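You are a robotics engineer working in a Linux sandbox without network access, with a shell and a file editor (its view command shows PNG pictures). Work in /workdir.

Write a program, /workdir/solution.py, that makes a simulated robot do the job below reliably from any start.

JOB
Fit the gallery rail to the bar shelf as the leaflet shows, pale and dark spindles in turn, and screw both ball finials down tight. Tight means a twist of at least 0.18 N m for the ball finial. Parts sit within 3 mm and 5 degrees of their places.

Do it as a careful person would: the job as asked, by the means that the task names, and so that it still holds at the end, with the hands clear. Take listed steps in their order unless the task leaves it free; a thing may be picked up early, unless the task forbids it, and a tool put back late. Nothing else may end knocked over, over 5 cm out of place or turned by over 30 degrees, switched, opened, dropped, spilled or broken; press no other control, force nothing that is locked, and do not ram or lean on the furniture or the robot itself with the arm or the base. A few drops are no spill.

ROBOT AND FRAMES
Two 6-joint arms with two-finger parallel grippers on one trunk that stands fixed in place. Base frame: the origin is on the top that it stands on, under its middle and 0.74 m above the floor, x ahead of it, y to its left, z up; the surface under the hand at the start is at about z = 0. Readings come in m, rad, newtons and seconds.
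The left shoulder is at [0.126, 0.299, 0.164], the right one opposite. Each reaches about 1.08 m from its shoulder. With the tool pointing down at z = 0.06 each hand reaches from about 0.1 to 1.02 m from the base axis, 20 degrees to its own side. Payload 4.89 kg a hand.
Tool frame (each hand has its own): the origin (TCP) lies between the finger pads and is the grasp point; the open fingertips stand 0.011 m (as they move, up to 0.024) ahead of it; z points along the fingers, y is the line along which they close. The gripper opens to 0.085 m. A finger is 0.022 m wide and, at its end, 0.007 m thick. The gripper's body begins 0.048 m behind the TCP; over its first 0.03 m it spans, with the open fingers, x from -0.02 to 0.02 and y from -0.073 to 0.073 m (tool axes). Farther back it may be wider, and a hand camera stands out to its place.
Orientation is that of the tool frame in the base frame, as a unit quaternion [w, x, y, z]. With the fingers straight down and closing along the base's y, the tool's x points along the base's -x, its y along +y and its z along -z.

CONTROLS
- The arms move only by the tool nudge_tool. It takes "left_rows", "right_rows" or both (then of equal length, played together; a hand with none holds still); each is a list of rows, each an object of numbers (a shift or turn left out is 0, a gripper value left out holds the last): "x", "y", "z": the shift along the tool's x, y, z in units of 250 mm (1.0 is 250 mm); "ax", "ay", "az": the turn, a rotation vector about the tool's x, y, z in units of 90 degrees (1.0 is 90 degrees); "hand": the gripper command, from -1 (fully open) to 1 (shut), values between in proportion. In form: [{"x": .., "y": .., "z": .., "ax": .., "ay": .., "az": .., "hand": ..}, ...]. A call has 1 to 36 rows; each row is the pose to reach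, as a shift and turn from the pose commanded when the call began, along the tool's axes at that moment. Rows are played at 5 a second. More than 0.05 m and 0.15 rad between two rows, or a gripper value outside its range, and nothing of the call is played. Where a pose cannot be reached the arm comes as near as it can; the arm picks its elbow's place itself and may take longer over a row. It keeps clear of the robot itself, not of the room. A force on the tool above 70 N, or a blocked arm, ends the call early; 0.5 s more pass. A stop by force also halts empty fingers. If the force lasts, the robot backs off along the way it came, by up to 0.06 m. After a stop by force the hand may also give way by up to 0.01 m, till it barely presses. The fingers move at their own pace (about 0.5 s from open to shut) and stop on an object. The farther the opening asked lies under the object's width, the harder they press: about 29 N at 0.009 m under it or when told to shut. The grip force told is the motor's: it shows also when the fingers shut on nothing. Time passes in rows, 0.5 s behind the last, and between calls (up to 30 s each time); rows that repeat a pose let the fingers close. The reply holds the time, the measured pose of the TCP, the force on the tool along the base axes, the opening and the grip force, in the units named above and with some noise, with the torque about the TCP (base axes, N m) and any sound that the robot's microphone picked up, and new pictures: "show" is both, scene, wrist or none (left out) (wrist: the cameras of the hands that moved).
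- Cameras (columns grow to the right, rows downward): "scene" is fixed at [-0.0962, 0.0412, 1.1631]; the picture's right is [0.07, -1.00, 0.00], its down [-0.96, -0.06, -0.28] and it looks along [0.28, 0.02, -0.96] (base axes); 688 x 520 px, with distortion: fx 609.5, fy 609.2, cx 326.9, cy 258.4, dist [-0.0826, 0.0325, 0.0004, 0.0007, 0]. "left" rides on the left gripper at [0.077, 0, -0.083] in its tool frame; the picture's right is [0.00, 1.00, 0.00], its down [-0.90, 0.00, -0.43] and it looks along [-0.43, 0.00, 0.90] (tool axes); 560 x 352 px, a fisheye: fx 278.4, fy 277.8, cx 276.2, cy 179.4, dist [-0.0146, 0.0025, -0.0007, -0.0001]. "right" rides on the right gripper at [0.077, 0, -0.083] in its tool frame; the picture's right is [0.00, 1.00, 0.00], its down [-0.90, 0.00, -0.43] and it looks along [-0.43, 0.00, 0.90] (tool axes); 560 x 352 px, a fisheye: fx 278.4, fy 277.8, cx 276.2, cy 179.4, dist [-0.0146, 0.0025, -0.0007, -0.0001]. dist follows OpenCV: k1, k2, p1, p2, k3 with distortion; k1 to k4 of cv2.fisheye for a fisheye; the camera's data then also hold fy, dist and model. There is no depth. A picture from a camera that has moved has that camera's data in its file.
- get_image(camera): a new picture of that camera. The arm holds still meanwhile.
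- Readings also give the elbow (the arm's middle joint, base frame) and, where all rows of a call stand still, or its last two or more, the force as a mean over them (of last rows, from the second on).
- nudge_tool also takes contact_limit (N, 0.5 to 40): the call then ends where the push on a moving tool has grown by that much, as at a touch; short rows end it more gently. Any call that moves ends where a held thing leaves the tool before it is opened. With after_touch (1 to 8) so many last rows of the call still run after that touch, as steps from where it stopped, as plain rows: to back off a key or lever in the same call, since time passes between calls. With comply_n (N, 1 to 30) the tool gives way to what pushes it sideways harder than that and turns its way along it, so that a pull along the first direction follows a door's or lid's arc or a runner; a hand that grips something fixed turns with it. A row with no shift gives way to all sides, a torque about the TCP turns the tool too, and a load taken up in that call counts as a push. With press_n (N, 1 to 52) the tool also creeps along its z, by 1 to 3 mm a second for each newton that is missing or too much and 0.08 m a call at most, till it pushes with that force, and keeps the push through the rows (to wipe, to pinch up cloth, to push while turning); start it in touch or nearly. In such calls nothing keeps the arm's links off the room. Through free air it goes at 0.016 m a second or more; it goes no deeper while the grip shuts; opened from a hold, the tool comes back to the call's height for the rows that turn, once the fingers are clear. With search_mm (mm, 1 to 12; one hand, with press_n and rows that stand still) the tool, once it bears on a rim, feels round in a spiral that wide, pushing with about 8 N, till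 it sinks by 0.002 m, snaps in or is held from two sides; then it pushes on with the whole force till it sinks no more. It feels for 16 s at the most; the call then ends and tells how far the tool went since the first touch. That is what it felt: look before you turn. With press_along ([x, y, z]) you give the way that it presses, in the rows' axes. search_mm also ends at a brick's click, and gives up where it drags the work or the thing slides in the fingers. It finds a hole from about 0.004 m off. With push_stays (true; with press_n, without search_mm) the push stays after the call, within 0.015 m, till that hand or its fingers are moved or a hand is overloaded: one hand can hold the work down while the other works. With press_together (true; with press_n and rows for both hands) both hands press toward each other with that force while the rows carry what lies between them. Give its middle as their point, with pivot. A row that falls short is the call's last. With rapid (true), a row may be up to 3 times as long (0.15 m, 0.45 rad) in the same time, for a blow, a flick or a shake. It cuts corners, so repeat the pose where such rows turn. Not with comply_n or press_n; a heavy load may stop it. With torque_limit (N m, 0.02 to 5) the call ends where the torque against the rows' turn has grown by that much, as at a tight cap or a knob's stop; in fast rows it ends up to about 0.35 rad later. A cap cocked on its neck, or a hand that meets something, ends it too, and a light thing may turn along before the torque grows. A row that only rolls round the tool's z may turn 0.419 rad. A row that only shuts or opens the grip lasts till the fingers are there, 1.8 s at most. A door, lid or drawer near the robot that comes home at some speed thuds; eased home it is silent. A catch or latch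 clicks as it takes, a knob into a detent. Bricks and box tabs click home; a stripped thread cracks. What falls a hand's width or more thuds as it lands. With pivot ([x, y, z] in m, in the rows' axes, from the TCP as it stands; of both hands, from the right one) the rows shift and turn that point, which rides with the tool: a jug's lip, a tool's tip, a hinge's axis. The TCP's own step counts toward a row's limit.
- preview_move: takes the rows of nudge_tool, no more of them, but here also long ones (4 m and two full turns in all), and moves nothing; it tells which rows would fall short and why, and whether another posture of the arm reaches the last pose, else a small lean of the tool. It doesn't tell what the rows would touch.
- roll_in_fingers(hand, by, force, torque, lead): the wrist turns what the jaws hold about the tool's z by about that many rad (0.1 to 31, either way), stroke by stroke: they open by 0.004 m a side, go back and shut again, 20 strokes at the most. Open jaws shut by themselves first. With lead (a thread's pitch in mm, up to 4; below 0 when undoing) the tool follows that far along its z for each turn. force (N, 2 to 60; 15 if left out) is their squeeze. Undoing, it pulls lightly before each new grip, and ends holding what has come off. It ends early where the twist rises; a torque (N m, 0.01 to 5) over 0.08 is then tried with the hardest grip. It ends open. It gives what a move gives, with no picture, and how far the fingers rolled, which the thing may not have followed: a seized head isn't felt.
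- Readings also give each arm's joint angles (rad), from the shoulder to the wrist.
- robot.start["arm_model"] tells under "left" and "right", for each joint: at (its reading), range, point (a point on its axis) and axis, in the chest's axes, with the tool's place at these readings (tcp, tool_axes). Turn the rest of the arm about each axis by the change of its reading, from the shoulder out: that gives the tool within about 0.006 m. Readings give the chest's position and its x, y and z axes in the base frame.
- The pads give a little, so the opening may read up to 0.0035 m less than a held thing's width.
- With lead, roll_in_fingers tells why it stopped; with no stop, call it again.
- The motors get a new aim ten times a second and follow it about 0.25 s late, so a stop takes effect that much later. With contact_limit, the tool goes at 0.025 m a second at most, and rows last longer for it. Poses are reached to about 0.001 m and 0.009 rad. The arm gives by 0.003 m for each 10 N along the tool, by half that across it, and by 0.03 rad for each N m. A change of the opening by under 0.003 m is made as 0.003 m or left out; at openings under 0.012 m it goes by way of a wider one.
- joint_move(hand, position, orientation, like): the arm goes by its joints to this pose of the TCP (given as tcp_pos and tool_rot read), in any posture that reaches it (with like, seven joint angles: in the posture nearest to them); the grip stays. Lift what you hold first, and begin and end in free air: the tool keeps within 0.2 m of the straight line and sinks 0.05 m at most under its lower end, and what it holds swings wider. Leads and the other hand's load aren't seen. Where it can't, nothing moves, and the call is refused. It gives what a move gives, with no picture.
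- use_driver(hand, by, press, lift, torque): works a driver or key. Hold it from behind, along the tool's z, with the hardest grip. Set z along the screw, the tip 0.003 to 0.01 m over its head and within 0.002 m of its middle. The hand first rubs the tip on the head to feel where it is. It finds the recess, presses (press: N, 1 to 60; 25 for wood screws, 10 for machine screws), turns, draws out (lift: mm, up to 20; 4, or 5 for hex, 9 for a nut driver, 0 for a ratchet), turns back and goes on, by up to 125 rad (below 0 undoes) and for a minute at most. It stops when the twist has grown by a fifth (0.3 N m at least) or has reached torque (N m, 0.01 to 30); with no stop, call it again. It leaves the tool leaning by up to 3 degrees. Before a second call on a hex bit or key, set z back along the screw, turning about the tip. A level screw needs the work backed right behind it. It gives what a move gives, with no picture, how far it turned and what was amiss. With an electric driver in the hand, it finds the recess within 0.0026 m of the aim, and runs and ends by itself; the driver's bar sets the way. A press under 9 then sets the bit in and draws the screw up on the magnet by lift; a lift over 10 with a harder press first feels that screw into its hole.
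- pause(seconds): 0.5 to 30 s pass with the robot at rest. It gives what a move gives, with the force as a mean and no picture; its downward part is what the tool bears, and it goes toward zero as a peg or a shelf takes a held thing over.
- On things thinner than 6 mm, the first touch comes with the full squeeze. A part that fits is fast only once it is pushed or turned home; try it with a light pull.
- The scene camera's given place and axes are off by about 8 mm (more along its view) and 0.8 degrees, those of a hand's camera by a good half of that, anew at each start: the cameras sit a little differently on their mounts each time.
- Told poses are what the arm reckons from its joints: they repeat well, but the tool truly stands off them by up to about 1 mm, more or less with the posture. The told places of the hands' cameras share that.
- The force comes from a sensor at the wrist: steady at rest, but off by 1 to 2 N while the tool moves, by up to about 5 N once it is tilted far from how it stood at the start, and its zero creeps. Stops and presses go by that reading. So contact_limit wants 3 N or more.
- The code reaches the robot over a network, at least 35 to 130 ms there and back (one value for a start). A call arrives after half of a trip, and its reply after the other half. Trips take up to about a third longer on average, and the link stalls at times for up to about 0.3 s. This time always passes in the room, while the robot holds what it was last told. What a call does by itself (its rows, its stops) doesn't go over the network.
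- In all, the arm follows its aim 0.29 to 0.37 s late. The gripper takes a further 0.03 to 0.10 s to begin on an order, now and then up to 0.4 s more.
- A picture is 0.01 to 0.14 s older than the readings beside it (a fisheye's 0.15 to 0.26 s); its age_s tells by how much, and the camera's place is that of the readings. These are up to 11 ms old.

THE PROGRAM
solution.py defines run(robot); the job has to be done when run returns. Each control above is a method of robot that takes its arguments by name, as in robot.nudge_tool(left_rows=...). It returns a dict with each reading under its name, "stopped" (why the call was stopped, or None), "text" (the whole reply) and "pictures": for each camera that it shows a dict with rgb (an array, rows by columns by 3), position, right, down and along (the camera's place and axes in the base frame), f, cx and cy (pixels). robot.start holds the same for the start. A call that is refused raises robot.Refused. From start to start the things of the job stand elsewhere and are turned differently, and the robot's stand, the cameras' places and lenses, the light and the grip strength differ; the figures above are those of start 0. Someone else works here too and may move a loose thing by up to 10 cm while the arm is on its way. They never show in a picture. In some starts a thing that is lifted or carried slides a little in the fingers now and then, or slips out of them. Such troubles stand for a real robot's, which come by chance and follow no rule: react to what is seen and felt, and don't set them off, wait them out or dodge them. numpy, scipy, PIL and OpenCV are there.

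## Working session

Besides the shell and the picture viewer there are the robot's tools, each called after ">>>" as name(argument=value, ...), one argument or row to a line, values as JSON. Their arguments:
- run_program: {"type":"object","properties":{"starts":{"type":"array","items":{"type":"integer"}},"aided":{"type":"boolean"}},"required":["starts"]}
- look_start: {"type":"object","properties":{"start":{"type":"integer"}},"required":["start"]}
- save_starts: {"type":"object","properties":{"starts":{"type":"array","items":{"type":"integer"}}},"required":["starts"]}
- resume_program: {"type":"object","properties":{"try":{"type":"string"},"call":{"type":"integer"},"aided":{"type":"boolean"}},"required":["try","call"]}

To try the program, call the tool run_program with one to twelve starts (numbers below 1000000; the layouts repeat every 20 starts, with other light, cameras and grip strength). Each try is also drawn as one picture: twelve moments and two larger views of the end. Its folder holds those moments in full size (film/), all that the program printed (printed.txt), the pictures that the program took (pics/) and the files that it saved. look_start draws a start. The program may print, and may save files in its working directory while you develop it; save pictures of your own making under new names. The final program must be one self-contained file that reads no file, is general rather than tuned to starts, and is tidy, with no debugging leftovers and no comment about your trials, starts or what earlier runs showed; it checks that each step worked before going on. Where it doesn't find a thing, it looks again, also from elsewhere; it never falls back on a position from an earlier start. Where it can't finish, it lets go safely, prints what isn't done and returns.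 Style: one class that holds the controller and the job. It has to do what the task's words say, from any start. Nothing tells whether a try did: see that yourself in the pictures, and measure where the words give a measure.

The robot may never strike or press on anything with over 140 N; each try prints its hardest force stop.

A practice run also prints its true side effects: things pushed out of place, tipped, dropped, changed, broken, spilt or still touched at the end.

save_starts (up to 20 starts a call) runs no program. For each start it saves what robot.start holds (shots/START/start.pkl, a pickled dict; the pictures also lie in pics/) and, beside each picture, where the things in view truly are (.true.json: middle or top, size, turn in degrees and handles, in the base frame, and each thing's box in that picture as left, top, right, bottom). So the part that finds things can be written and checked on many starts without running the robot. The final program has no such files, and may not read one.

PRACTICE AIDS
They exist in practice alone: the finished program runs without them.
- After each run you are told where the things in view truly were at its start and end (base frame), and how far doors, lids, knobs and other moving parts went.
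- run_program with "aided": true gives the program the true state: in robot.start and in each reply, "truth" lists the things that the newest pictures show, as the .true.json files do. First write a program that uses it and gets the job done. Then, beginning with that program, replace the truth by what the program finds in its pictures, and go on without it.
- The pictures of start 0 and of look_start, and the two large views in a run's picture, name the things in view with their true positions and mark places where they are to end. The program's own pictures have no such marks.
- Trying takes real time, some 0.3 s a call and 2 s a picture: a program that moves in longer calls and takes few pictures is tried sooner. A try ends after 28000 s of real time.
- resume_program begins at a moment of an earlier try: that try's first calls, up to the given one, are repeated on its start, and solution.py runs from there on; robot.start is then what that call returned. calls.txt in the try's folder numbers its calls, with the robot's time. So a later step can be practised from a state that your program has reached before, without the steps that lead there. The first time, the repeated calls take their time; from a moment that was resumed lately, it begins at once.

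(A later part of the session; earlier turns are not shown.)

```bash
cd /workdir && cat src/00_head.py src/10_geom.py src/20_class.py
```

```text
"""Fits the gallery rail to the bar shelf: spindles, end posts, hand rail, ball finials.

Everything is found with the two hand cameras, which are first calibrated on the shelf's row of holes.
Lengths are in metres, angles in radians, places in the base frame.
"""
from contextlib import suppress
from functools import cache
from itertools import combinations, product
from types import SimpleNamespace

import cv2
import numpy as np
from scipy.ndimage import minimum_filter1d
from scipy.optimize import least_squares
from scipy.spatial import cKDTree
from scipy.spatial.transform import Rotation


class Item(SimpleNamespace):
    """A plain record that equals itself alone."""
    __eq__, __ne__, __hash__ = object.__eq__, object.__ne__, object.__hash__


class Setback(Exception):
    """A step that did not work out as things stood."""


# A fit to pictures that show too little ends in a ValueError.
TROUBLES = (Setback, ValueError)

X, Y, Z = np.eye(3)
DEG = np.pi / 180

# The robot.
SIDE = {'left': 1, 'right': -1}
OTHER = {'left': 'right', 'right': 'left'}
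UPPER_ARM, FOREARM, WRIST_SHIFT, WRIST_LINK, TOOL_LENGTH = 0.425, 0.392, 0.134, 0.1, 0.242
JOINT_LOW = np.array([-0.9, -1.3, 0.3, -1.0, 0.4, -2.95])
JOINT_HIGH = np.array([2.2, 1.7, 2.8, 4.6, 2.74, 2.95])
JOINT_COST = np.array([2.0, 2.0, 1.5, 1.0, 1.0, 0.8])
PARKED = np.array([1.05, -0.1, 0.4, 0.3, 1.571, 0.0])
FULL_OPENING, AMPLE_ROOM = 0.085, 0.018
POOR_WAY = 2.6

# The kit.
SHELF_TOP, HOLE_INSET = 0.034, 0.025
PITCH, HOLE_RADIUS = 0.042, 0.004
STUD_AT, STUD_TOP, STUD_RADIUS = 0.168, 0.119, 0.003
TENON, RAIL_TOP = 0.01, 0.074
TIGHT, JUST_TIGHT = 0.27, 0.22
LEAFLET_LEAN = 21 * DEG

# Turned parts have their axis along z: cylinders as (from, to, radius) up from the foot, balls as (height, radius).
# Boxes have their length along x. A part is pinched at the first of its `grips`, given from its middle, where it is
# `width` across, with the fingertips `depth` beyond that point; it comes to its seat from `rise` above. The other
# grips serve to fetch a lying part out of a tight place.
SPINDLE = dict(length=0.083, width=0.0145, grips=(0.024, -0.0095, -0.0285), depth=0.021, rise=0.04, balls=[],
               cylinders=np.array([(0, 83, 3.7), (10, 16, 8.5), (10, 70, 5.6), (21, 47, 7), (25, 39, 8.7),
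                                   (61, 70, 7)]) / 1000)
PALE = Item(name='pale spindle', material='pale', **SPINDLE)
DARK = Item(name='dark spindle', material='dark', **SPINDLE)
POST = Item(name='end post', material='wood', length=0.06, width=0.022, grips=(0.019, 0.0), depth=0.018,
            rise=0.11, balls=[], cylinders=np.array([(0, 14, 11), (0, 60, 10), (46, 60, 11)]) / 1000)
FINIAL = Item(name='ball finial', material='brass', length=0.034, width=0.027, grips=(0.0035,), depth=0.011, rise=0.035,
              balls=[(0.0205, 0.0135)], cylinders=np.array([(0, 14, 10)]) / 1000)
RAIL = Item(name='hand rail', material='wood', length=0.38, width=0.024, grips=(0.0,), depth=0.007, rise=0.055,
            half=np.array([0.19, 0.012, 0.007]))
RAIL_ON_EDGE = Item(name='hand rail', material='wood', length=0.38, width=0.014, grips=(0.007,), depth=0.005,
                    rise=0.055, half=np.array([0.19, 0.007, 0.012]))
SHELF = Item(name='bar shelf', material='wood', length=0.39, half=np.array([0.195, 0.08, 0.017]))

# The leaflet's steps: each part, its place along the row of holes, and the height of its middle over the shelf.
STEPS = ([(PALE, k * PITCH, 0.0315) for k in (-3, -1, 1, 3)] + [(DARK, k * PITCH, 0.0315) for k in (-2, 0, 2)]
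         + [(POST, k * STUD_AT, 0.03) for k in (-1, 1)] + [(RAIL, 0, 0.067)]
         + [(FINIAL, k * STUD_AT, 0.091) for k in (-1, 1)])

# The clear middle of the bench, and the corners of the space in which parts are carried.
OPEN_BENCH = np.array([0.4, 0.1, 0.0])
CARRY_WITHIN = np.array([(0.14, -0.33, 0.0), (0.52, 0.42, 0.21)])

# The bench in stretches: the hand that pictures each, its middle, half its width, and the camera's places.
STRETCHES = [
    ('left', (0.23, -0.28), 0.22, [(0.23, -0.2, 0.33), (0.33, -0.08, 0.3), (0.16, -0.08, 0.28)]),
    ('right', (0.32, 0.38), 0.22, [(0.24, 0.27, 0.3), (0.42, 0.38, 0.27), (0.36, 0.22, 0.31), (0.27, 0.33, 0.28)]),
    ('right', (0.15, 0.04), 0.24, [(0.14, 0.12, 0.33), (0.2, -0.04, 0.33), (0.3, 0.06, 0.3)]),
    ('right', (0.46, 0.14), 0.22, [(0.46, 0.22, 0.33), (0.42, 0.04, 0.35), (0.33, 0.14, 0.3)]),
    ('right', (0.5, 0.42), 0.2, [(0.42, 0.38, 0.27), (0.5, 0.28, 0.3), (0.36, 0.25, 0.3)]),
]

# Colours as log(red / green), log(green / blue) and log(green), less those of the shelf's wood:
# material, mean, spread, and how closely the first two go together.
COLOURS = [
    ('table', (-0.035, -0.19, -0.5), (0.025, 0.035, 0.45), 0.5),
    ('table', (-0.012, -0.17, -1.15), (0.028, 0.045, 0.35), 0.85),
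    ('wood', (0.03, 0.0, -0.25), (0.035, 0.06, 0.5), 0.8),
    ('pale', (-0.15, -0.2, -0.45), (0.025, 0.035, 0.4), 0.7),
    ('dark', (0.03, -0.18, -1.45), (0.065, 0.06, 0.28), 0.8),
    ('dark', (0.045, -0.195, -1.0), (0.045, 0.06, 0.3), 0.9),
    ('dark', (-0.11, -0.3, -0.85), (0.035, 0.035, 0.35), 0.7),
    ('grey', (-0.275, -0.37, -0.1), (0.025, 0.03, 0.45), 0.4),
    ('black', (-0.27, -0.39, -1.4), (0.05, 0.06, 0.4), 0.4),
    ('black', (-0.14, -0.3, -1.75), (0.05, 0.055, 0.25), 0.7),
    ('mat', (-0.475, -0.26, -0.5), (0.04, 0.04, 0.5), 0.0),
    ('cloth', (-0.085, 0.47, -0.1), (0.018, 0.13, 0.35), 0.4),
    ('brass', (0.02, 0.45, -0.5), (0.045, 0.13, 0.4), 0.5),
    ('brass', (-0.14, 0.2, 0.3), (0.06, 0.11, 0.25), 0.85),
]

# ---------------------------------------------------------------- geometry

def unit(v):
    v = np.asarray(v, float)
    return v / np.maximum(np.linalg.norm(v, axis=-1, keepdims=True), 1e-12)


def turn(rotvec):
    return Rotation.from_rotvec(rotvec).as_matrix()


def turn_of(matrix):
    return Rotation.from_matrix(matrix).as_rotvec()


def heading(angle):
    return np.array([np.cos(angle), np.sin(angle), 0.0])


def frame(z, x):
    """Axes (as columns) with this z, and x as near to the given one as it can be."""
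    z = unit(z)
    x = unit(x - z * (x * z).sum(-1, keepdims=True))
    return np.stack([x, np.cross(z, x), z], -1)


def box(centre, axes, size):
    return Item(centre=np.asarray(centre, float), axes=axes, half=np.asarray(size) / 2, radius=0.0)


def rod(a, b, radius):
    """A rod with round ends, as a box of no width with a radius."""
    a, b = np.asarray(a, float), np.asarray(b, float)
    along = b - a + 1e-9 * Z
    return Item(centre=(a + b) / 2, axes=frame(along, np.array([0.6, 0.7, 0.1])),
                half=Z * np.linalg.norm(along) / 2, radius=radius)


def distance_to(solid, points):
    over = np.abs((points - solid.centre) @ solid.axes) - solid.half
    x, y, z = np.moveaxis(over, -1, 0)
    outside = np.sqrt(np.maximum(x, 0) ** 2 + np.maximum(y, 0) ** 2 + np.maximum(z, 0) ** 2)
    return outside + np.minimum(np.maximum(np.maximum(x, y), z), 0) - solid.radius


def finger_reach(opening):
    """How far the fingertips stand ahead of the TCP."""
    return np.sqrt(0.057 ** 2 - (opening / 2 - 0.006) ** 2) - 0.0328


@cache
def hand_balls(opening):
    """The fingers, then the gripper's body and its camera, as rows of (x, y, z, radius) in the tool frame."""
    tip, half = finger_reach(opening), opening / 2
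    fingers, body = [], [(0.085, 0, -0.095, 0.028), (0.05, 0, -0.115, 0.022)]
    for s in (1, -1):
        fingers += [(x, s * (half + 0.0035), tip - back, 0.0035)
                    for x in (-0.0078, 0, 0.0078) for back in (0.003, 0.01, 0.018, 0.026)]
        fingers += [(x, s * (half + 0.009), tip - back, 0.008) for x in (-0.005, 0.005) for back in (0.028, 0.04)]
        knuckle, root = np.array([half + 0.011, tip - 0.048]), np.array([0.047 + 0.3 * half, -0.058])
        for t in (0, 0.5, 1):
            y, z = knuckle + t * (root - knuckle)
            body += [(x, s * y, z, 0.012) for x in (-0.007, 0.007)]
        body += [(0, s * 0.042, -0.075, 0.022), (0, s * 0.015, -0.068, 0.021)]
    body += [(0, 0, z, 0.04) for z in (-0.095, -0.12, -0.145)]
    return np.array(fingers), np.array(body)


# ---------------------------------------------------------------- pictures

def project(view, points):
    """Pixels (column, row) of points in a fisheye picture."""
    c = (np.asarray(points) - view.eye) @ view.axes
    r = np.hypot(c[..., 0], c[..., 1]) + 1e-12
    t = np.arctan2(r, c[..., 2])
    bent = t * (1 + np.polyval(np.append(view.dist[::-1], 0), np.minimum(t * t, 2)))
    return c[..., :2] * (bent / r)[..., None] * view.focus + view.middle


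def sample(image, pixels, how=cv2.INTER_LINEAR):
    """An image's values at pixels of any shape; zero outside the image."""
    flat = pixels.reshape(-1, 2).astype(np.float32)
    grid = np.vstack([flat, np.zeros((-len(flat) % 256 or 256, 2), np.float32)]).reshape(-1, 256, 2)
    values = cv2.remap(image, grid, None, how).reshape((-1,) + image.shape[2:])
    return values[:len(flat)].reshape(pixels.shape[:-1] + image.shape[2:])


def level_grid(xs, ys, z, step):
    x, y = np.meshgrid(np.arange(*xs, step), np.arange(*ys, step), indexing='ij')
    return np.stack([x, y, np.full_like(x, z)], -1)

class GalleryRailFitter:
    """The controller and the job.

    One arm works at a time while the other is parked. Each part is found, measured from close by, brought to its seat
    by touch, and then checked in a picture; after a setback the program looks again and goes on from how things stand.
    """

    def __init__(self, robot):
        self.robot = robot
        self.state = dict(robot.start)
        self.random = np.random.default_rng(0)
        self.aim = {hand: self.pose(hand) for hand in SIDE}
        self.opening = dict.fromkeys(SIDE, FULL_OPENING)
        self.load = dict.fromkeys(SIDE)
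        self.shoulder, self.told_mount = {}, {}
        for hand in SIDE:
            self.shoulder[hand] = np.add(self.state['chest position'], self.state['arm_model'][hand]['point'][0])
            eye, axes = self.told_camera(self.state['pictures'][hand])
            place, tool = self.pose(hand)
            self.told_mount[hand] = (tool.T @ (eye - place), tool.T @ axes)
        self.mount = dict(self.told_mount)
        self.wood, self.shelf, self.shelf_level = {}, None, {}
        self.seats = [Item(kind=kind, along=along, up=up, filled=False, done=False, proud=0, tries=0)
                      for kind, along, up in STEPS]
        self.loose, self.clutter, self.blocked = [], cKDTree(np.zeros((0, 3))), []
        self.hand, self.stretch, self.set_aside = 'left', 0, None
        self.set_up_room()

    # ------------------------------------------------------------ readings

    def call(self, control, **arguments):
        try:
            reply = getattr(self.robot, control)(**arguments)
        except self.robot.Refused as refusal:
            raise Setback(f'{control} was refused: {refusal}') from refusal
        self.state.update(reply)
        return reply

    def pose(self, hand):
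        w, x, y, z = self.state[hand + '_tool_rot']
        return np.array(self.state[hand + '_tcp_pos']), Rotation.from_quat([x, y, z, w]).as_matrix()

    def joints(self, hand):
        return np.delete(self.state[hand + '_joint angles'], 2)

    def force(self, hand):
        return np.array(self.state[hand + '_contact_force'])

    def width(self, hand):
        return self.state[hand + '_gripper_width']

    # ------------------------------------------------------------ the arms' shape

    def chain(self, hand, joints):
        """Joint places, link directions and the tool's pose, for one posture or for rows of them."""
        s, q = SIDE[hand], np.asarray(joints)[..., None]
        ahead = np.cos(q[..., 0, :]) * X - s * np.sin(q[..., 0, :]) * Y
        inward = -s * np.cross(Z, ahead)
        upper, fore, drop = (np.sin(t) * ahead + np.cos(t) * Z for t in
                             (q[..., 1, :], q[..., 1, :] + q[..., 2, :], q[..., 1, :] + q[..., 2, :] - q[..., 3, :]))
        link = -s * np.cross(inward, drop)
        elbow = self.shoulder[hand] + UPPER_ARM * upper
        wrist = elbow + FOREARM * fore
        centre = wrist + WRIST_SHIFT * inward + WRIST_LINK * link
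        z = inward * np.cos(q[..., 4, :]) - drop * np.sin(q[..., 4, :])
        x = s * np.cross(z, link) * np.sin(q[..., 5, :]) - link * np.cos(q[..., 5, :])
        return Item(inward=inward, link=link, elbow=elbow, wrist=wrist, centre=centre,
                    place=centre + TOOL_LENGTH * z, axes=np.stack([x, np.cross(z, x), z], -1))

    def postures(self, hand, places, axes):
        """The elbow-up joint angles for rows of tool poses, and which of these can be reached."""
        s, z = SIDE[hand], axes[..., 2]
        d = places - TOOL_LENGTH * z - self.shoulder[hand]
        span = np.hypot(d[..., 0], d[..., 1])
        bearing = np.arctan2(d[..., 1], d[..., 0]) + s * np.arcsin(np.minimum(WRIST_SHIFT / span, 1))
        ahead = np.cos(bearing)[..., None] * X + np.sin(bearing)[..., None] * Y
        pitch = np.arctan2(-(z * ahead).sum(-1), -z[..., 2])
        link = np.cos(pitch)[..., None] * ahead - np.sin(pitch)[..., None] * Z
        out, up = ((d - WRIST_LINK * link) * ahead).sum(-1), (d - WRIST_LINK * link)[..., 2]
        cosine = np.clip((out ** 2 + up ** 2 - UPPER_ARM ** 2 - FOREARM ** 2) / (2 * UPPER_ARM * FOREARM), -1, 1)
        elbow = np.arccos(cosine)
        lift = np.arctan2(out, up) - np.arctan2(FOREARM * np.sin(elbow), UPPER_ARM + FOREARM * cosine)
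        q = np.stack([-s * bearing, lift, elbow, lift + elbow - pitch, np.arccos(-s * np.cross(ahead, z)[..., 2]),
                      s * np.arctan2(-(link * axes[..., 1]).sum(-1), -(link * axes[..., 0]).sum(-1))], -1)
        return q, np.all((q > JOINT_LOW) & (q < JOINT_HIGH), -1) & (span > WRIST_SHIFT + 0.03)

    def arm_rods(self, hand, c):
        """The links as (start, end, radius): shoulder, upper arm, elbow, forearm and the wrist's three."""
        top, i, z = self.shoulder[hand], c.inward, c.axes[..., 2]
        return [(top + 0.06 * i, top + 0.155 * i, 0.08), (top + 0.138 * i, c.elbow + 0.138 * i, 0.052),
                (c.elbow + 0.02 * i, c.elbow + 0.15 * i, 0.058), (c.elbow + 0.007 * i, c.wrist + 0.007 * i, 0.04),
                (c.wrist - 0.013 * i, c.wrist + 0.127 * i, 0.042),
                (c.centre - 0.12 * c.link, c.centre, 0.042), (c.centre - 0.02 * z, c.centre + 0.07 * z, 0.042)]

    def arm_solids(self, hand, posture):
        c = self.chain(hand, posture)
        camera = c.place + c.axes @ hand_balls(FULL_OPENING)[1][0, :3]
        return ([rod(*link) for link in self.arm_rods(hand, c)]
                + [rod(c.centre, c.place - 0.04 * c.axes[:, 2], 0.075), rod(c.centre, camera, 0.035)])

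    # ------------------------------------------------------------ finding a way

    def set_up_room(self):
        """The bounds that the arms keep to, the robot's own parts, and room for what is not yet seen."""
        self.bounds = [box([1.17, 0, 0], np.eye(3), [1, 3, 3]), box([0, 1.11, 0], np.eye(3), [3, 1, 3]),
< truncated lines 305-340 >
....008]
        points, radii = [c.place[:, None] + local[:, :3] @ c.axes.transpose(0, 2, 1)], [local[:, 3]]
        links = self.arm_rods(hand, c)
        for (a, b, radius), count in zip(links, (5, 9, 4, 11, 5, 4, 3)):
            points.append(a[:, None] + (b - a)[:, None] * np.linspace(0, 1, count)[:, None])
            radii.append(np.full(count, radius + 0.005))
        tool, tool_radii = points[0][:, len(fingers):], radii[0][len(fingers):]
        points, radii = np.concatenate(points, 1), np.concatenate(radii)
        room = (points[..., 2] - radii).min(1) - 0.04 * moving
        room = np.minimum(room + 0.01 * (room > 0), AMPLE_ROOM)
        own = self.mast + [self.bases[OTHER[hand]]] + self.idle[OTHER[hand]]
        low, high = (points - radii[:, None]).min(1), (points + radii[:, None]).max(1)
        # The robot keeps wide of itself: room from its own parts counts for less.
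        for solids, margin, worth in ((self.bounds + self.obstacles(but), 0, 1), (own, 0.012, 0.3)):
            for solid in solids:
                size = np.abs(solid.axes) @ solid.half + solid.radius + margin + AMPLE_ROOM / worth
                near = np.all((low < solid.centre + size) & (high > solid.centre - size), 1) & (room > -0.03)
                if near.any():
                    gap = (distance_to(solid, points[near]) - radii).min(1) - margin
                    room[near] = np.minimum(room[near], np.minimum(gap, gap * worth))
        room = np.minimum(room, (distance_to(self.bases[hand], tool) - tool_radii).min(1) - 0.015)
        for a, b, radius in links[:5]:
            along = (b - a)[:, None]
            t = np.clip(((tool - a[:, None]) * along).sum(-1) / (along ** 2).sum(-1), 0, 1)
            gap = np.linalg.norm(tool - a[:, None] - t[..., None] * along, axis=-1) - tool_radii - radius
            room = np.minimum(room, gap.min(1) - 0.017)
        return room

    def route(self, hand, start, goal):
        """A clear way between two postures, as a dense list of postures: straight if it can be, else by detours.

        A part is carried low and well within the bench where that is possible, so that it comes to no harm if it slips.
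        """
        def leg(a, b):
            return np.linspace(a, b, int(np.abs((b - a) * JOINT_COST).max() / 0.04) + 2)

        def room(postures):
            return self.clearance(hand, postures, moving=True)

        def straying(postures):
            places = self.chain(hand, postures).place
            return np.maximum(low - places, places - high).max(-1) * (self.load[hand] is not None)

        def clear(a, b):
            # The margin may be short at the two ends, as long as it grows on the way.
            way = leg(a, b)
            need = np.min([np.minimum(margin + 0.0125 * (np.abs((way - end) * JOINT_COST).max(1) - 0.12), 0)
                           for end, margin in zip((start, goal), margins)], 0)
            return all(np.all(room(way[::stride]) >= need[::stride]) for stride in (5, 1))

        def steps_from(posture, toward):
            """A few postures to go on to: the hand straight up, low on its way, or its joints turned a little."""
            here, there = self.chain(hand, posture), self.chain(hand, toward)
            raised, reached = self.postures(hand, here.place + np.outer((0.05, 0.12), Z), np.array([here.axes] * 2))
            places = here.place + (there.place - here.place) * self.random.random((30, 1))
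            places = np.column_stack([self.random.normal(places[:, :2], 0.06), self.random.uniform(0.13, 0.24, 30)])
            axes = self.chain(hand, posture + (toward - posture) * self.random.random((30, 1))).axes
            between, within = self.postures(hand, places, axes)
            near = posture + self.random.normal(0, 0.45, (40, 6)) / JOINT_COST
            near = near[np.all((near > JOINT_LOW) & (near < JOINT_HIGH), 1)]
            near = near[self.chain(hand, near).place[:, 2] > min(here.place[2], 0.2)]
            for steps in (raised[reached], between[within], near):
                steps = steps[straying(steps) <= slack]
                if len(steps):
                    yield from (step for step in steps[room(steps) > 0][:3] if clear(posture, step))

        def joined(first, last):
            way = first + last[::-1]
            length = np.abs(np.diff(way, axis=0) * JOINT_COST).max(1).sum()
            return Item(way=way, link=(first[-1], last[-1]), length=length, slack=0)

        margins, ends = room([start, goal]), self.chain(hand, np.array([start, goal])).place
        low, high = np.vstack([ends - 0.03, CARRY_WITHIN[0]]).min(0), np.vstack([ends + 0.03, CARRY_WITHIN[1]]).max(0)
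        ways, plans = ([[start]], [[goal]]), [joined([start], [goal])]
        for slack in np.maximum(np.arange(-6, 34) * 0.012, 0):
            for plan in sorted((plan for plan in plans if plan.slack <= slack), key=lambda plan: plan.length)[:12]:
                plan.slack = straying(leg(*plan.link)).max() - 0.02 if clear(*plan.link) else np.inf
                if plan.slack <= slack:
                    return np.vstack([leg(a, b) for a, b in zip(plan.way, plan.way[1:])])
            for side, toward in zip(ways, (goal, start)):
                way = side[self.random.integers(len(side))]
                fresh = [way + [step] for step in steps_from(way[-1], toward)]
                pairs = product(fresh, ways[1]) if side is ways[0] else product(ways[0], fresh)
                plans += [joined(first, last) for first, last in pairs]
                side += fresh
        return None

    def effort(self, hand, posture):
        return np.abs((posture - self.joints(hand)) * JOINT_COST).max(-1)

    # ------------------------------------------------------------ moving

    def play(self, hand, poses, opening=None, **options):
        """Plays tool poses as rows. Returns why the robot stopped, or None."""
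        if opening is not None:
            self.opening[hand] = opening
        for first in range(0, len(poses), 36):
            place, axes = self.aim[hand]
            rows = []
            for to_place, to_axes in poses[first:first + 36]:
                values = (*(axes.T @ (to_place - place) / 0.25), *(turn_of(axes.T @ to_axes) / (np.pi / 2)))
                rows.append(dict(zip(('x', 'y', 'z', 'ax', 'ay', 'az'), map(float, values))))
                if opening is not None:
                    rows[-1]['hand'] = float(1 - 2 * opening / FULL_OPENING)
            stopped = self.call('nudge_tool', **{hand + '_rows': rows}, **options)['stopped']
            self.aim[hand] = (to_place, to_axes)
            if stopped or 'press_n' in options or self.is_off(hand, to_place, to_axes):
                self.aim[hand] = self.pose(hand)
            if stopped:
                return stopped
        return None

    def is_off(self, hand, place, axes, shift=0.003, angle=0.02):
        at, tool = self.pose(hand)
        return np.linalg.norm(at - place) > shift or np.linalg.norm(turn_of(tool.T @ axes)) > angle

    def straight(self, hand, place, axes=None, step=0.03, start=None):
        """Poses on a straight line from the present aim."""
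        from_place, from_axes = start or self.aim[hand]
        spin = np.zeros(3) if axes is None else turn_of(from_axes.T @ axes)
        count = int(max(np.linalg.norm(place - from_place) / step, np.linalg.norm(spin) / 0.12)) + 1
        return [(from_place + (place - from_place) * t, from_axes @ turn(spin * t))
                for t in np.linspace(0, 1, count + 1)[1:]]

    def slide(self, hand, place, axes=None, step=0.03, **options):
        return self.play(hand, self.straight(hand, place, axes, step), **options)

    def shift(self, hand, shifts, **options):
        """Plays shifts, along the base's axes, from the pose that was last commanded."""
        place, axes = self.aim[hand]
        return self.play(hand, [(place + shift, axes) for shift in shifts], **options)

    def travel(self, hand, posture, settle=0, opening=None):
        """Goes to a posture by a clear way, with the other arm parked. Tells whether it got there."""
        if posture is not PARKED:
            self.park(OTHER[hand])
            self.hand = hand
        if opening is not None:
            self.opening[hand] = max(opening, self.opening[hand])
        way = self.route(hand, self.joints(hand), posture)
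        if way is None:
            return False
        c = self.chain(hand, way)
        # The joints lag unevenly, so the arm goes slowly wherever it passes near something.
        room = minimum_filter1d(self.clearance(hand, way, moving=True), 9)
        pace = np.interp(room, (0.004, AMPLE_ROOM), (0.35, 0.75 if self.load[hand] else 1))
        poses, last = [], 0
        for i in range(2, len(way)):
            stride = max(np.linalg.norm(c.place[i] - c.place[last]) / 0.042, np.abs(way[i] - way[last]).max() / 0.2,
                         np.linalg.norm(turn_of(c.axes[last].T @ c.axes[i])) / 0.135)
            if stride > pace[i] and last < i - 1:
                last = i - 1
                poses.append((c.place[last], c.axes[last]))
        poses += [(c.place[-1], c.axes[-1])] * (1 + settle)
        stopped = self.play(hand, poses, opening)
        if stopped:
            raise Setback(f'the {hand} arm was stopped on its way: {stopped}')
        return not self.is_off(hand, *poses[-1], 0.006, 0.04)

    def grip(self, hand, opening):
        self.play(hand, [self.aim[hand]], opening)

    def park(self, hand):
        tries = 0
        while np.abs(self.joints(hand) - PARKED).max() > 0.1:
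            if tries == 2:
                raise Setback(f'the {hand} arm could not be parked')
            self.travel(hand, PARKED)
            tries += 1

    def raise_arms(self):
        """Lifts both hands from wherever they start and draws each to its own side."""
        for hand in sorted(SIDE, key=lambda h: SIDE[h] * self.pose(h)[0][1], reverse=True):
            place, axes = self.pose(hand)
            above = np.array([place[0], min(place[1], 0.5), 0.4])
            self.play(hand, self.straight(hand, above)
                      + self.straight(hand, np.array([0.4, 0.27 * SIDE[hand], 0.45]), None, 0.04, (above, axes)))
        self.idle['left'] = self.arm_solids('left', self.joints('left'))
        self.park('right')
        self.idle['left'] = self.arm_solids('left', PARKED)

    # ------------------------------------------------------------ cameras

    @staticmethod
    def told_camera(picture):
        axes = np.column_stack([picture[name] for name in ('right', 'down', 'along')])
        return np.array(picture['position']), Rotation.from_matrix(axes).as_matrix()

    def shoot(self, hand):
        return self.view_of(hand, self.call('get_image', camera=hand)['pictures'][hand], self.width(hand))

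    def view_of(self, hand, picture, opening):
        """A picture with its camera's data, the tool's pose and the pixels that the fingers leave free."""
        eye, axes = self.told_camera(picture)
        tool = axes @ self.told_mount[hand][1].T
        view = Item(hand=hand, place=eye - tool @ self.told_mount[hand][0], tool=tool,
                    rgb=picture['rgb'].astype(np.float32), dist=np.array(picture['dist']),
                    focus=np.array([picture['f'], picture['fy']]), middle=np.array([picture['cx'], picture['cy']]))
        self.mount_view(view)
        free = np.zeros(view.rgb.shape[:2], np.uint8)
        cv2.circle(free, view.middle.astype(int), int(1.02 * view.focus[0]), 1, -1)
        fingers, body = hand_balls(opening)
        for ball in np.vstack([fingers, body[2:-3]]):
            centre = view.place + tool @ ball[:3]
            size = view.focus[0] * (ball[3] + 0.003) / np.linalg.norm(centre - view.eye)
            cv2.circle(free, project(view, centre).astype(int), int(size) + 1, 0, -1)
        view.free = free.astype(np.float32)
        if hand in self.wood:
            view.shares = materials(view.rgb, self.wood[hand])
        return view

    def mount_view(self, view, mount=None):
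        offset, axes = mount or self.mount[view.hand]
        view.eye, view.axes = view.place + view.tool @ offset, view.tool @ axes
        return view

    def viewpoints(self, hand, target, eyes, downs):
        """The eyes, of these, from which the camera can picture the target, and the postures that go with them."""
        offset, mount = self.mount[hand]
        eyes, downs = map(np.array, zip(*product(eyes, downs)))
        axes = frame(target - eyes, np.cross(downs, target - eyes)) @ turn(-0.17 * X) @ mount.T
        postures, good = self.postures(hand, eyes - axes @ offset, axes)
        good[good] = self.clearance(hand, postures[good], self.looking_opening(hand), moving=True) > 0.002
        return eyes[good], postures[good]

    def looking_opening(self, hand):
        return None if self.load[hand] else FULL_OPENING

    def picture_from(self, hand, postures):
        for posture in postures[:4]:
            if self.travel(hand, posture, 2, self.looking_opening(hand)):
                return [self.shoot(hand)]
        return []

    def look(self, hand, target, eye, downs):
        """A list of one picture of the target, from this place or the nearest that the camera can get to."""
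        eyes = [eye + up * Z + aside * heading(a) for up in (0, 0.04, 0.09) for aside, a in
                [(0, 0)] + list(product((0.04, 0.09), np.arange(4) * np.pi / 2))]
        eyes, postures = self.viewpoints(hand, target, eyes, downs)
        order = np.argsort(np.linalg.norm(eyes - eye, axis=1) + 0.01 * self.effort(hand, postures))
        return self.picture_from(hand, postures[order])

    def look_round(self, hand, target, distance, count, but=None):
        """Pictures of a target from directions well apart, in which nothing stands before it."""
        around = [heading(a * DEG) for a in range(0, 360, 30)]
        eyes = [target + distance * far * (np.cos(lean) * Z + np.sin(lean) * out)
                for far, lean in ((1, 0.35), (1, 0.7), (1.4, 0.6)) for out in around]
        solids = self.obstacles(but)[1:] + self.mast + list(self.bases.values())
        solids = [solid for solid in solids if distance_to(solid, target) > 0]
        eyes, postures = self.viewpoints(hand, target, eyes, around)
        lines = target + unit(eyes - target)[:, None] * np.arange(0.02, 0.1, 0.01)[:, None]
        gaps = np.min([distance_to(solid, lines).min(1) for solid in solids], 0)
        merit = 40 * np.minimum(gaps, 0.014) - np.linalg.norm(eyes - target, axis=1) / distance * 0.6
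        views = []
        for _ in range(count):
            apart = np.min([np.arccos(np.clip(unit(eyes - target) @ unit(view.eye - target), -1, 1)) for view in views]
                           + [1 - 0.3 * unit(eyes - target)[:, 2] ** 2 * (not views)], 0)
            views += self.picture_from(hand, postures[np.argsort(0.12 * self.effort(hand, postures) - apart - merit)])
        return views
```

```bash
cd /workdir && sed -n 100,145p src/20_class.py; cat src/50_move.py
```

```text
                + [rod(c.centre, c.place - 0.04 * c.axes[:, 2], 0.075), rod(c.centre, camera, 0.035)])

    # ------------------------------------------------------------ finding a way

    def set_up_room(self):
        """The bounds that the arms keep to, the robot's own parts, and room for what is not yet seen."""
        self.bounds = [box([1.17, 0, 0], np.eye(3), [1, 3, 3]), box([0, 1.11, 0], np.eye(3), [3, 1, 3]),
                       box([0, -1.07, 0], np.eye(3), [3, 1, 3])]
        self.bases = {hand: rod(top * [1, 1, 0], top, 0.068) for hand, top in self.shoulder.items()}
        self.mast = [rod([0, 0, 0], [0, 0, 0.05], 0.052), box([0, 0, 0.08], np.eye(3), [0.14, 0.1, 0.04]),
                     rod([0, 0, 0.1], [-0.15, 0, 0.8], 0.03), rod([-0.15, -0.05, 0.85], [-0.15, 0.05, 0.85], 0.09)]
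        self.idle = {hand: self.arm_solids(hand, PARKED) for hand in SIDE}
        self.leaflet = box([0.59, -0.3, 0.135], np.eye(3), [0.42, 0.56, 0.27])
        self.unseen = [box([0.3, 0.1, 0.06], np.eye(3), [0.4, 1.0, 0.12])]

    def known(self, but=None):
        """The shelf, the parts fitted to it and the loose parts."""
        if self.shelf is None:
            return []
        fitted = [self.seated(seat) for seat in self.seats if seat.filled and seat is not but]
        return [self.shelf_body()] + fitted + [part for part in self.loose if part is not but]

    def obstacles(self, but=None):
        solids = [self.leaflet] + self.unseen + [solid_of(part) for part in self.known(but)]
        for along in (-STUD_AT, STUD_AT) if self.shelf else ():
            if getattr(but, 'along', None) != along:
                top = self.on_shelf(self.shelf, along, 0, STUD_TOP - SHELF_TOP - STUD_RADIUS)
                solids.append(rod(top * [1, 1, 0], top, STUD_RADIUS))
        return solids

    def clearance(self, hand, postures, opening=None, but=None, moving=False):
        """For each posture, the room left beyond the safety margins.

        On the move, the hand and its load keep wider of things, take nothing between the open fingers, and stay above
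        all that may lie about on the bench.
        """
        c = self.chain(hand, np.atleast_2d(postures))
        opening = self.opening[hand] if opening is None else opening
        fingers, body = hand_balls(opening)
        local = np.vstack([fingers, body + [0, 0, 0, 0.003]])
        if moving:
            jaws = [(0, side * opening / 4, finger_reach(0) - 0.01, 0.011) for side in (-1, 0, 1)]
            local = np.vstack([local, balls_of(self.load[hand]) if self.load[hand] else jaws]) + [0, 0, 0, 0.008]
        points, radii = [c.place[:, None] + local[:, :3] @ c.axes.transpose(0, 2, 1)], [local[:, 3]]
        links = self.arm_rods(hand, c)
        for (a, b, radius), count in zip(links, (5, 9, 4, 11, 5, 4, 3)):

    # ------------------------------------------------------------ planning a part's move

    def way_in(self, hand, options, opening, but, rise=None):
        """The handiest clear way straight in to one of these (part's pose, hold): from so far above, or to pick it."""
        ways = []
        for part, hold in options:
            place, axes = tool_for(part, hold)
            if axes[2, 2] < -0.47:
                top = 0 if rise else max(part.middle[2] + lowest(part.kind, -part.axes) + 0.022, 0.07)
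                back = rise * Z if rise else -0.03 * axes[:, 2] + Z * max(top - place[2] + 0.006 * axes[2, 2], 0)
                ways.append(Item(part=part, hold=hold, place=place, axes=axes, back=back, opening=opening))
        if not ways:
            return None
        places, axes, backs = (np.array([getattr(way, name) for way in ways]) for name in ('place', 'axes', 'back'))
        stops = places[:, None] + backs[:, None] * np.array([[1], [0.5], [0.2], [0]])
        lines, reached = self.postures(hand, stops, axes[:, None])
        rooms, reached = np.full(len(ways), -1.0), reached.all(1)
        rooms[reached] = self.clearance(hand, lines[reached].reshape(-1, 6), opening, but).reshape(-1, 4).min(1)
        balls = np.vstack(hand_balls(opening))
        for way, line, room in zip(ways, lines, rooms):
            way.above, way.cost = line[0], np.inf
            if room > 0:
                gap = (self.clutter.query(way.place + balls[:, :3] @ way.axes.T, distance_upper_bound=0.05)[0]
                       - balls[:, 3]).min()
                failed = sum(np.linalg.norm(place - way.place) < 0.012 and abs(axes[:, 1] @ way.axes[:, 1]) > 0.93
                             and axes[:, 2] @ way.axes[:, 2] > 0.98 for place, axes in self.blocked)
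                way.cost = (slant_cost(way.axes) + 0.4 * max(way.axes[2, 0], 0) + 2 * abs(way.axes[2, 1])
                            + max(1 - room / 0.01, 0) + 250 * max(0.005 - gap, 0) + 1.2 * (gap < -0.001) + 3 * failed
                            + 2 * max(line[-1, 2] - 2.2, 0) + 0.04 * self.effort(hand, way.above))
        best = min(ways, key=lambda way: way.cost)
        return best if best.cost < np.inf else None

    def way_to(self, hand, hold, goals, seat=None):
        """The way in to one of these poses for a part that is held so: in its seat, or on the bench."""
        options = [(spun, hold) for goal in goals for spun in spins_of(goal)]
        return self.way_in(hand, options, hold.kind.width + 0.01, seat, hold.kind.rise if seat else 0.07)

    def ways_to_take(self, hand, part, leans):
        """The best way to pick a part with each of these leans, the handiest first."""
        shape, ways = graspable(part), []
        grips = shape.kind.grips if tilt_of(shape.axes) > 45 * DEG else shape.kind.grips[:1]
        # Where room is short, the fingers open less, and take the part nearer their tips or at another place.
        manners = [(0.018, 0, 0), (0.01, 0, 0.3), (0.01, 0.5, 0.8), (0.01, 0.8, 1.2)]
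        for lean in np.array(sorted({sign * lean for lean in leans for sign in (-1, 1)})) * DEG:
            steep = [spun for spun in spins_of(shape) if spun.axes[2] @ [np.sin(lean), 0, np.cos(lean)] > 0.47]
            for grip in grips:
                found = []
                for spare, shallow, penalty in manners:
                    if all(way.cost > 1 + slant_cost(way.axes) for way in found):
                        options = [(spun, pinched(spun, lean, grip, shallow)) for spun in steep]
                        way = self.way_in(hand, options, shape.kind.width + spare, part)
                        if way:
                            way.cost, way.fits = way.cost + penalty + 0.3 * (grip != grips[0]), grip == grips[0]
                            found.append(way)
                ways += sorted(found, key=lambda way: way.cost)[:1]
                if any(way.cost < 2 for way in found):
                    break
        return sorted(ways, key=lambda way: way.cost)

    def best_move(self, hand, takes, goal, seat=None):
        """The best of these ways to take a part that lets the hand bring it to a pose, or None."""
        best = None
        for take in takes:
            onward = (best is None or take.cost < best.cost) and self.way_to(hand, take.hold, [goal], seat)
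            if onward and (best is None or take.cost + onward.cost < best.cost):
                best = Item(hand=hand, take=take, goal=goal, seat=seat, cost=take.cost + onward.cost)
        return best

    def free_spots(self, kind, but=None):
        """A few places on the bench ahead of the shelf, best first, with room for a part and the hand."""
        if kind.name == RAIL.name:
            spots, reach = level_grid((0.4, 0.57), (0.15, 0.38), 0.01, 0.02), np.arange(-0.2, 0.21, 0.02)
        else:
            spots, reach = level_grid((0.32, 0.53), (-0.1, 0.25), 0.01, 0.02), np.zeros(1)
        spots = spots.reshape(-1, 3)
        points = spots[:, None] + reach[:, None] * Y
        room = np.min([distance_to(solid, points) for solid in self.obstacles(but)]
                      + [self.clutter.query(points)[0] + 0.01], (0, 2))
        merit = np.minimum(room, 0.12) - 0.1 * np.linalg.norm(spots - OPEN_BENCH, axis=1)
        chosen = []
        for i in np.argsort(-merit):
            if len(chosen) < 3 and room[i] > 0.04 and all(np.linalg.norm(spots[i] - spot) > 0.05 for spot in chosen):
                chosen.append(spots[i])
        return chosen

    def next_move(self, hands, part, seat, stops=2):
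        """The first move of the best plan that takes a part to its seat, with at most so many stops on the bench.

        A post or finial goes on its stud only from standing, and the rail only from lying flat.
        """
        kind, shape = part.kind, graspable(part)
        level = shape.kind is kind and abs(part.axes[2, 1]) < 0.1 and part.axes[2, 2] > 0.985
        leans = (0, 12, 25) if kind is RAIL or level else (0, 12, 25, 35, 45, 55, 70, 90, 110, 125, 140)
        takes = {hand: self.ways_to_take(hand, part, leans) for hand in hands}
        good = {hand: [take for take in takes[hand] if take.cost < POOR_WAY] for hand in hands}
        takes, moves = good if any(good.values()) else takes, []

        def consider(move, later=0.0):
            if move:
                move.cost += later + 0.3 * (move.hand != self.hand)
                moves.append(move)

        if level or kind in (PALE, DARK):
            for hand in hands:
                consider(self.best_move(hand, [take for take in takes[hand] if take.fits], self.seated(seat), seat))
        for how in range(1, stops + 1):
            goals = [goal for spot in self.free_spots(kind, part) for goal in resting(shape.kind, spot, how)]
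            for goal, hand in product(goals, hands):
                least = min((move.cost for move in moves), default=np.inf)
                if takes[hand] and least > takes[hand][0].cost + 1.7 * how + 0.5 * len(moves):
                    move = self.best_move(hand, takes[hand], goal)
                    if move and kind is RAIL:
                        consider(move, 1)
                    elif move and move.cost + how < least:
                        following = self.next_move(SIDE, goal, seat, how - 1)
                        consider(following and move, following and 1 + following.cost)
        return min(moves, key=lambda move: move.cost, default=None)

    # ------------------------------------------------------------ picking and setting down

    def holds(self, hand):
        return self.load[hand] is not None and self.width(hand) > 0.005

    def keep_hold(self, hand):
        if not self.holds(hand):
            raise Setback('the part slipped from the fingers')

    def go_to(self, hand, way, opening=None):
        if not self.travel(hand, way.above, 2, opening):
            self.blocked.append((way.place, way.axes))
            return False
        return True

    def descend(self, hand, height, step, limit, **options):
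        """Goes straight down, to this height or to a touch. Tells how far above that height it ended."""
        drop = self.pose(hand)[0][2] - height
        if drop > 0:
            self.shift(hand, np.linspace(0, -drop, int(drop / step) + 2)[1:, None] * Z, contact_limit=limit, **options)
        return self.pose(hand)[0][2] - height

    def rise(self, hand, by):
        return self.shift(hand, np.linspace(0, by, int(by / 0.012) + 2)[1:, None] * Z)

    def reach_in(self, hand, way):
        """Brings the open fingers round a part, and backs out again if they meet something."""
        self.slide(hand, way.place, step=0.005, contact_limit=5)
        short = np.linalg.norm(self.pose(hand)[0] - way.place)
        if short > 0.0035:
            self.blocked.append((way.place, way.axes))
            self.slide(hand, way.place + way.back, step=0.012)
            raise Setback(f'the fingers stopped {short * 1000:.0f} mm short of the {way.part.kind.name}')
        if self.force(hand)[2] > 3:
            self.rise(hand, 0.001)

    def pick(self, hand, part, way):
        kind = way.part.kind
        if not self.go_to(hand, way, way.opening):
            raise Setback(f'the hand did not get to the {kind.name}')
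        still = match(part, [evidence(self.shoot(hand), part, 0.006, 0.001, self.known(part))])
        self.note('  still', round(still, 2))
        if still < 0.2:
            self.loose.remove(part)
            self.look_near(hand, part.middle)
            raise Setback(f'the {kind.name} has been moved')
        self.reach_in(hand, way)
        self.grip(hand, 0.0)
        self.note('  gripped', self.width(hand), self.force(hand), (self.pose(hand)[0] - way.place) * 1000)
        if not -0.0045 < self.width(hand) - kind.width < 0.005:
            self.blocked.append((way.place, way.axes))
            if self.width(hand) < 0.003:
                self.loose.remove(part)
            self.grip(hand, way.opening)
            self.slide(hand, way.place + way.back, step=0.012)
            raise Setback(f'the fingers did not close on the {kind.name}')
        hold = hold_of(way.part, *self.pose(hand))
        self.load[hand] = part_at(kind, hold.middle * [1, 0, 1], way.hold.axes)
        self.opening[hand] = self.width(hand)
        self.loose.remove(part)
        self.rise(hand, max(0.07 - part.middle[2] + lowest(part.kind, part.axes), 0.035))
        self.keep_hold(hand)

    def let_go(self, hand, rise):
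        self.grip(hand, self.load[hand].kind.width + 0.01)
        self.load[hand] = None
        self.rise(hand, rise)

    def set_down(self, hand, goals):
        """Sets the held part on the bench in one of these poses. Tells whether there was a way to."""
        for _ in range(3):
            way = self.way_to(hand, self.load[hand], goals)
            if way and self.go_to(hand, way):
                self.keep_hold(hand)
                self.descend(hand, way.place[2] + 0.012, 0.005, 4)
                self.descend(hand, way.place[2] - 0.006, 0.002, 3)
                self.keep_hold(hand)
                self.note('  set down', (self.pose(hand)[0] - way.place) * 1000, self.force(hand))
                part = carried(self.load[hand], *self.pose(hand))
                if part.kind is RAIL_ON_EDGE:
                    self.tip_over(hand, part)
                else:
                    self.let_go(hand, 0.07)
                    self.loose.append(part)
                return True
        return False

    def tip_over(self, hand, rail):
        """Lets go of the rail as it leans on its edge, so that it settles on its broad face."""
        self.grip(hand, rail.kind.width + 0.006)
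        self.load[hand] = None
        place, axes = self.aim[hand]
        self.slide(hand, place - 0.03 * axes[:, 2], step=0.004)
        self.rise(hand, 0.05)
        middle = np.append(rail.middle[:2], RAIL.half[2]) + RAIL.half[2] * unit(rail.axes[:, 2] * [1, 1, 0])
        self.loose.append(part_at(RAIL, middle, frame(Z, rail.axes[:, 0])))

    def put_aside(self, hand):
        """Sets down what the hand holds, as gently as the grip allows."""
        kind = self.load[hand].kind
        for rest in (1, 2, 3):
            for spot in self.free_spots(kind):
                goals = resting(kind, spot, rest)
                if goals and self.set_down(hand, goals):
                    return
        raise Setback(f'there is no room to set down the {kind.name}')

    def pushes(self, part):
        """Level shifts that would give a part more room without running it into anything, the best first."""
        solids = [solid for solid in self.obstacles(part) + self.mast + list(self.bases.values())
                  if solid.centre[2] + np.abs(solid.axes[2]) @ solid.half + solid.radius > part.middle[2]]
        higher = self.clutter.data[:, 2] > part.middle[2] - lowest(part.kind, part.axes) + 0.003
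        # A long part is pushed straight on its end or well on its side; otherwise the fingers would glance off.
        balls, ways = balls_of(part), ring(1, 24)
        ways = ways[(np.abs(ways[:, 1]) < 0.1) | (np.abs(ways[:, 1]) > 0.7) | (part.kind is FINIAL)]
        shifts = np.vstack([0.045 * ways, 0.09 * ways]) @ frame(Z, balls[-1, :3] - balls[0, :3] + 1e-6 * X).T
        tracks = balls[:, :3] + (shifts[:, None] * np.linspace(0, 1, 7)[:, None])[:, :, None]
        room = np.min([distance_to(solid, tracks) for solid in solids]
                      + [cKDTree(self.clutter.data[higher, :2]).query(tracks[..., :2])[0]], (0, 3))
        merit = np.minimum(room[:, -1], 0.06) - 0.3 * np.linalg.norm(part.middle + shifts - OPEN_BENCH, axis=1)
        clear = room.min(1) > np.minimum(room[:, 0], balls[0, 3]) - 0.002
        return shifts[clear][np.argsort(-merit[clear])]

    def way_behind(self, hand, part, shift):
        """The way in for the shut fingertips behind a part, from where they can push or rake it by this shift."""
        ahead, aside, balls = unit(shift), unit(np.cross(Z, shift)), balls_of(part)
        offsets = balls[:, :3] - part.middle
        tools = [(frame(turn(lean) @ -Z, x), np.linalg.norm(lean)) for x in (ahead, aside, -ahead, -aside)
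                 for lean in np.vstack([np.zeros(3), ring(20 * DEG, 4), ring(40 * DEG, 8)]) @ frame(Z, ahead).T]
        for side in (0, -0.005, 0.005, -0.011, 0.011, -0.018, 0.018):
            if abs(side) < np.abs(offsets @ aside).max() + 0.006:
                rear = (balls[:, 3] - offsets @ ahead)[np.abs(offsets @ aside - side) < 0.02].max()
                options = []
                for (axes, lean), gap in product(tools, (0.009, 0.014)):
                    tip = part.middle - (rear + gap) * ahead + side * aside + (0.008 * lean - 0.002) * Z
                    options.append((part, hold_of(part, tip - finger_reach(0) * axes[:, 2], axes)))
                way = self.way_in(hand, options, 0.0, None)
                stops = [part_at(part.kind, part.middle + share * shift, part.axes) for share in (0.3, 0.6, 1)]
                if way and way.cost < POOR_WAY and all(self.way_in(hand, [(at, way.hold)], 0.0, part) for at in stops):
                    return way
        return None

    def sweep_clear(self, part):
        """Moves a part toward more room with the shut fingertips. Tells whether there was a way to."""
        options = []
        for shift, hand in product(self.pushes(part), (self.hand, OTHER[self.hand])):
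            way = len(options) < 8 and self.way_behind(hand, part, shift)
            if way:
                options.append((way.cost + 0.12 * len(options), hand, shift, way))
        for _, hand, shift, way in sorted(options, key=lambda option: option[0]):
            if self.go_to(hand, way):
                self.note('sweep', hand, shift * 1000, round(way.cost, 1), way.axes[:, 2] * 100)
                self.grip(hand, 0.0)
                self.reach_in(hand, way)
                self.slide(hand, way.place + shift, step=0.003, contact_limit=4)
                part.middle = part.middle + (self.pose(hand)[0] - way.place) * [1, 1, 0] - 0.005 * unit(shift)
                self.slide(hand, self.pose(hand)[0] + way.back, step=0.012)
                return True
        return False
```

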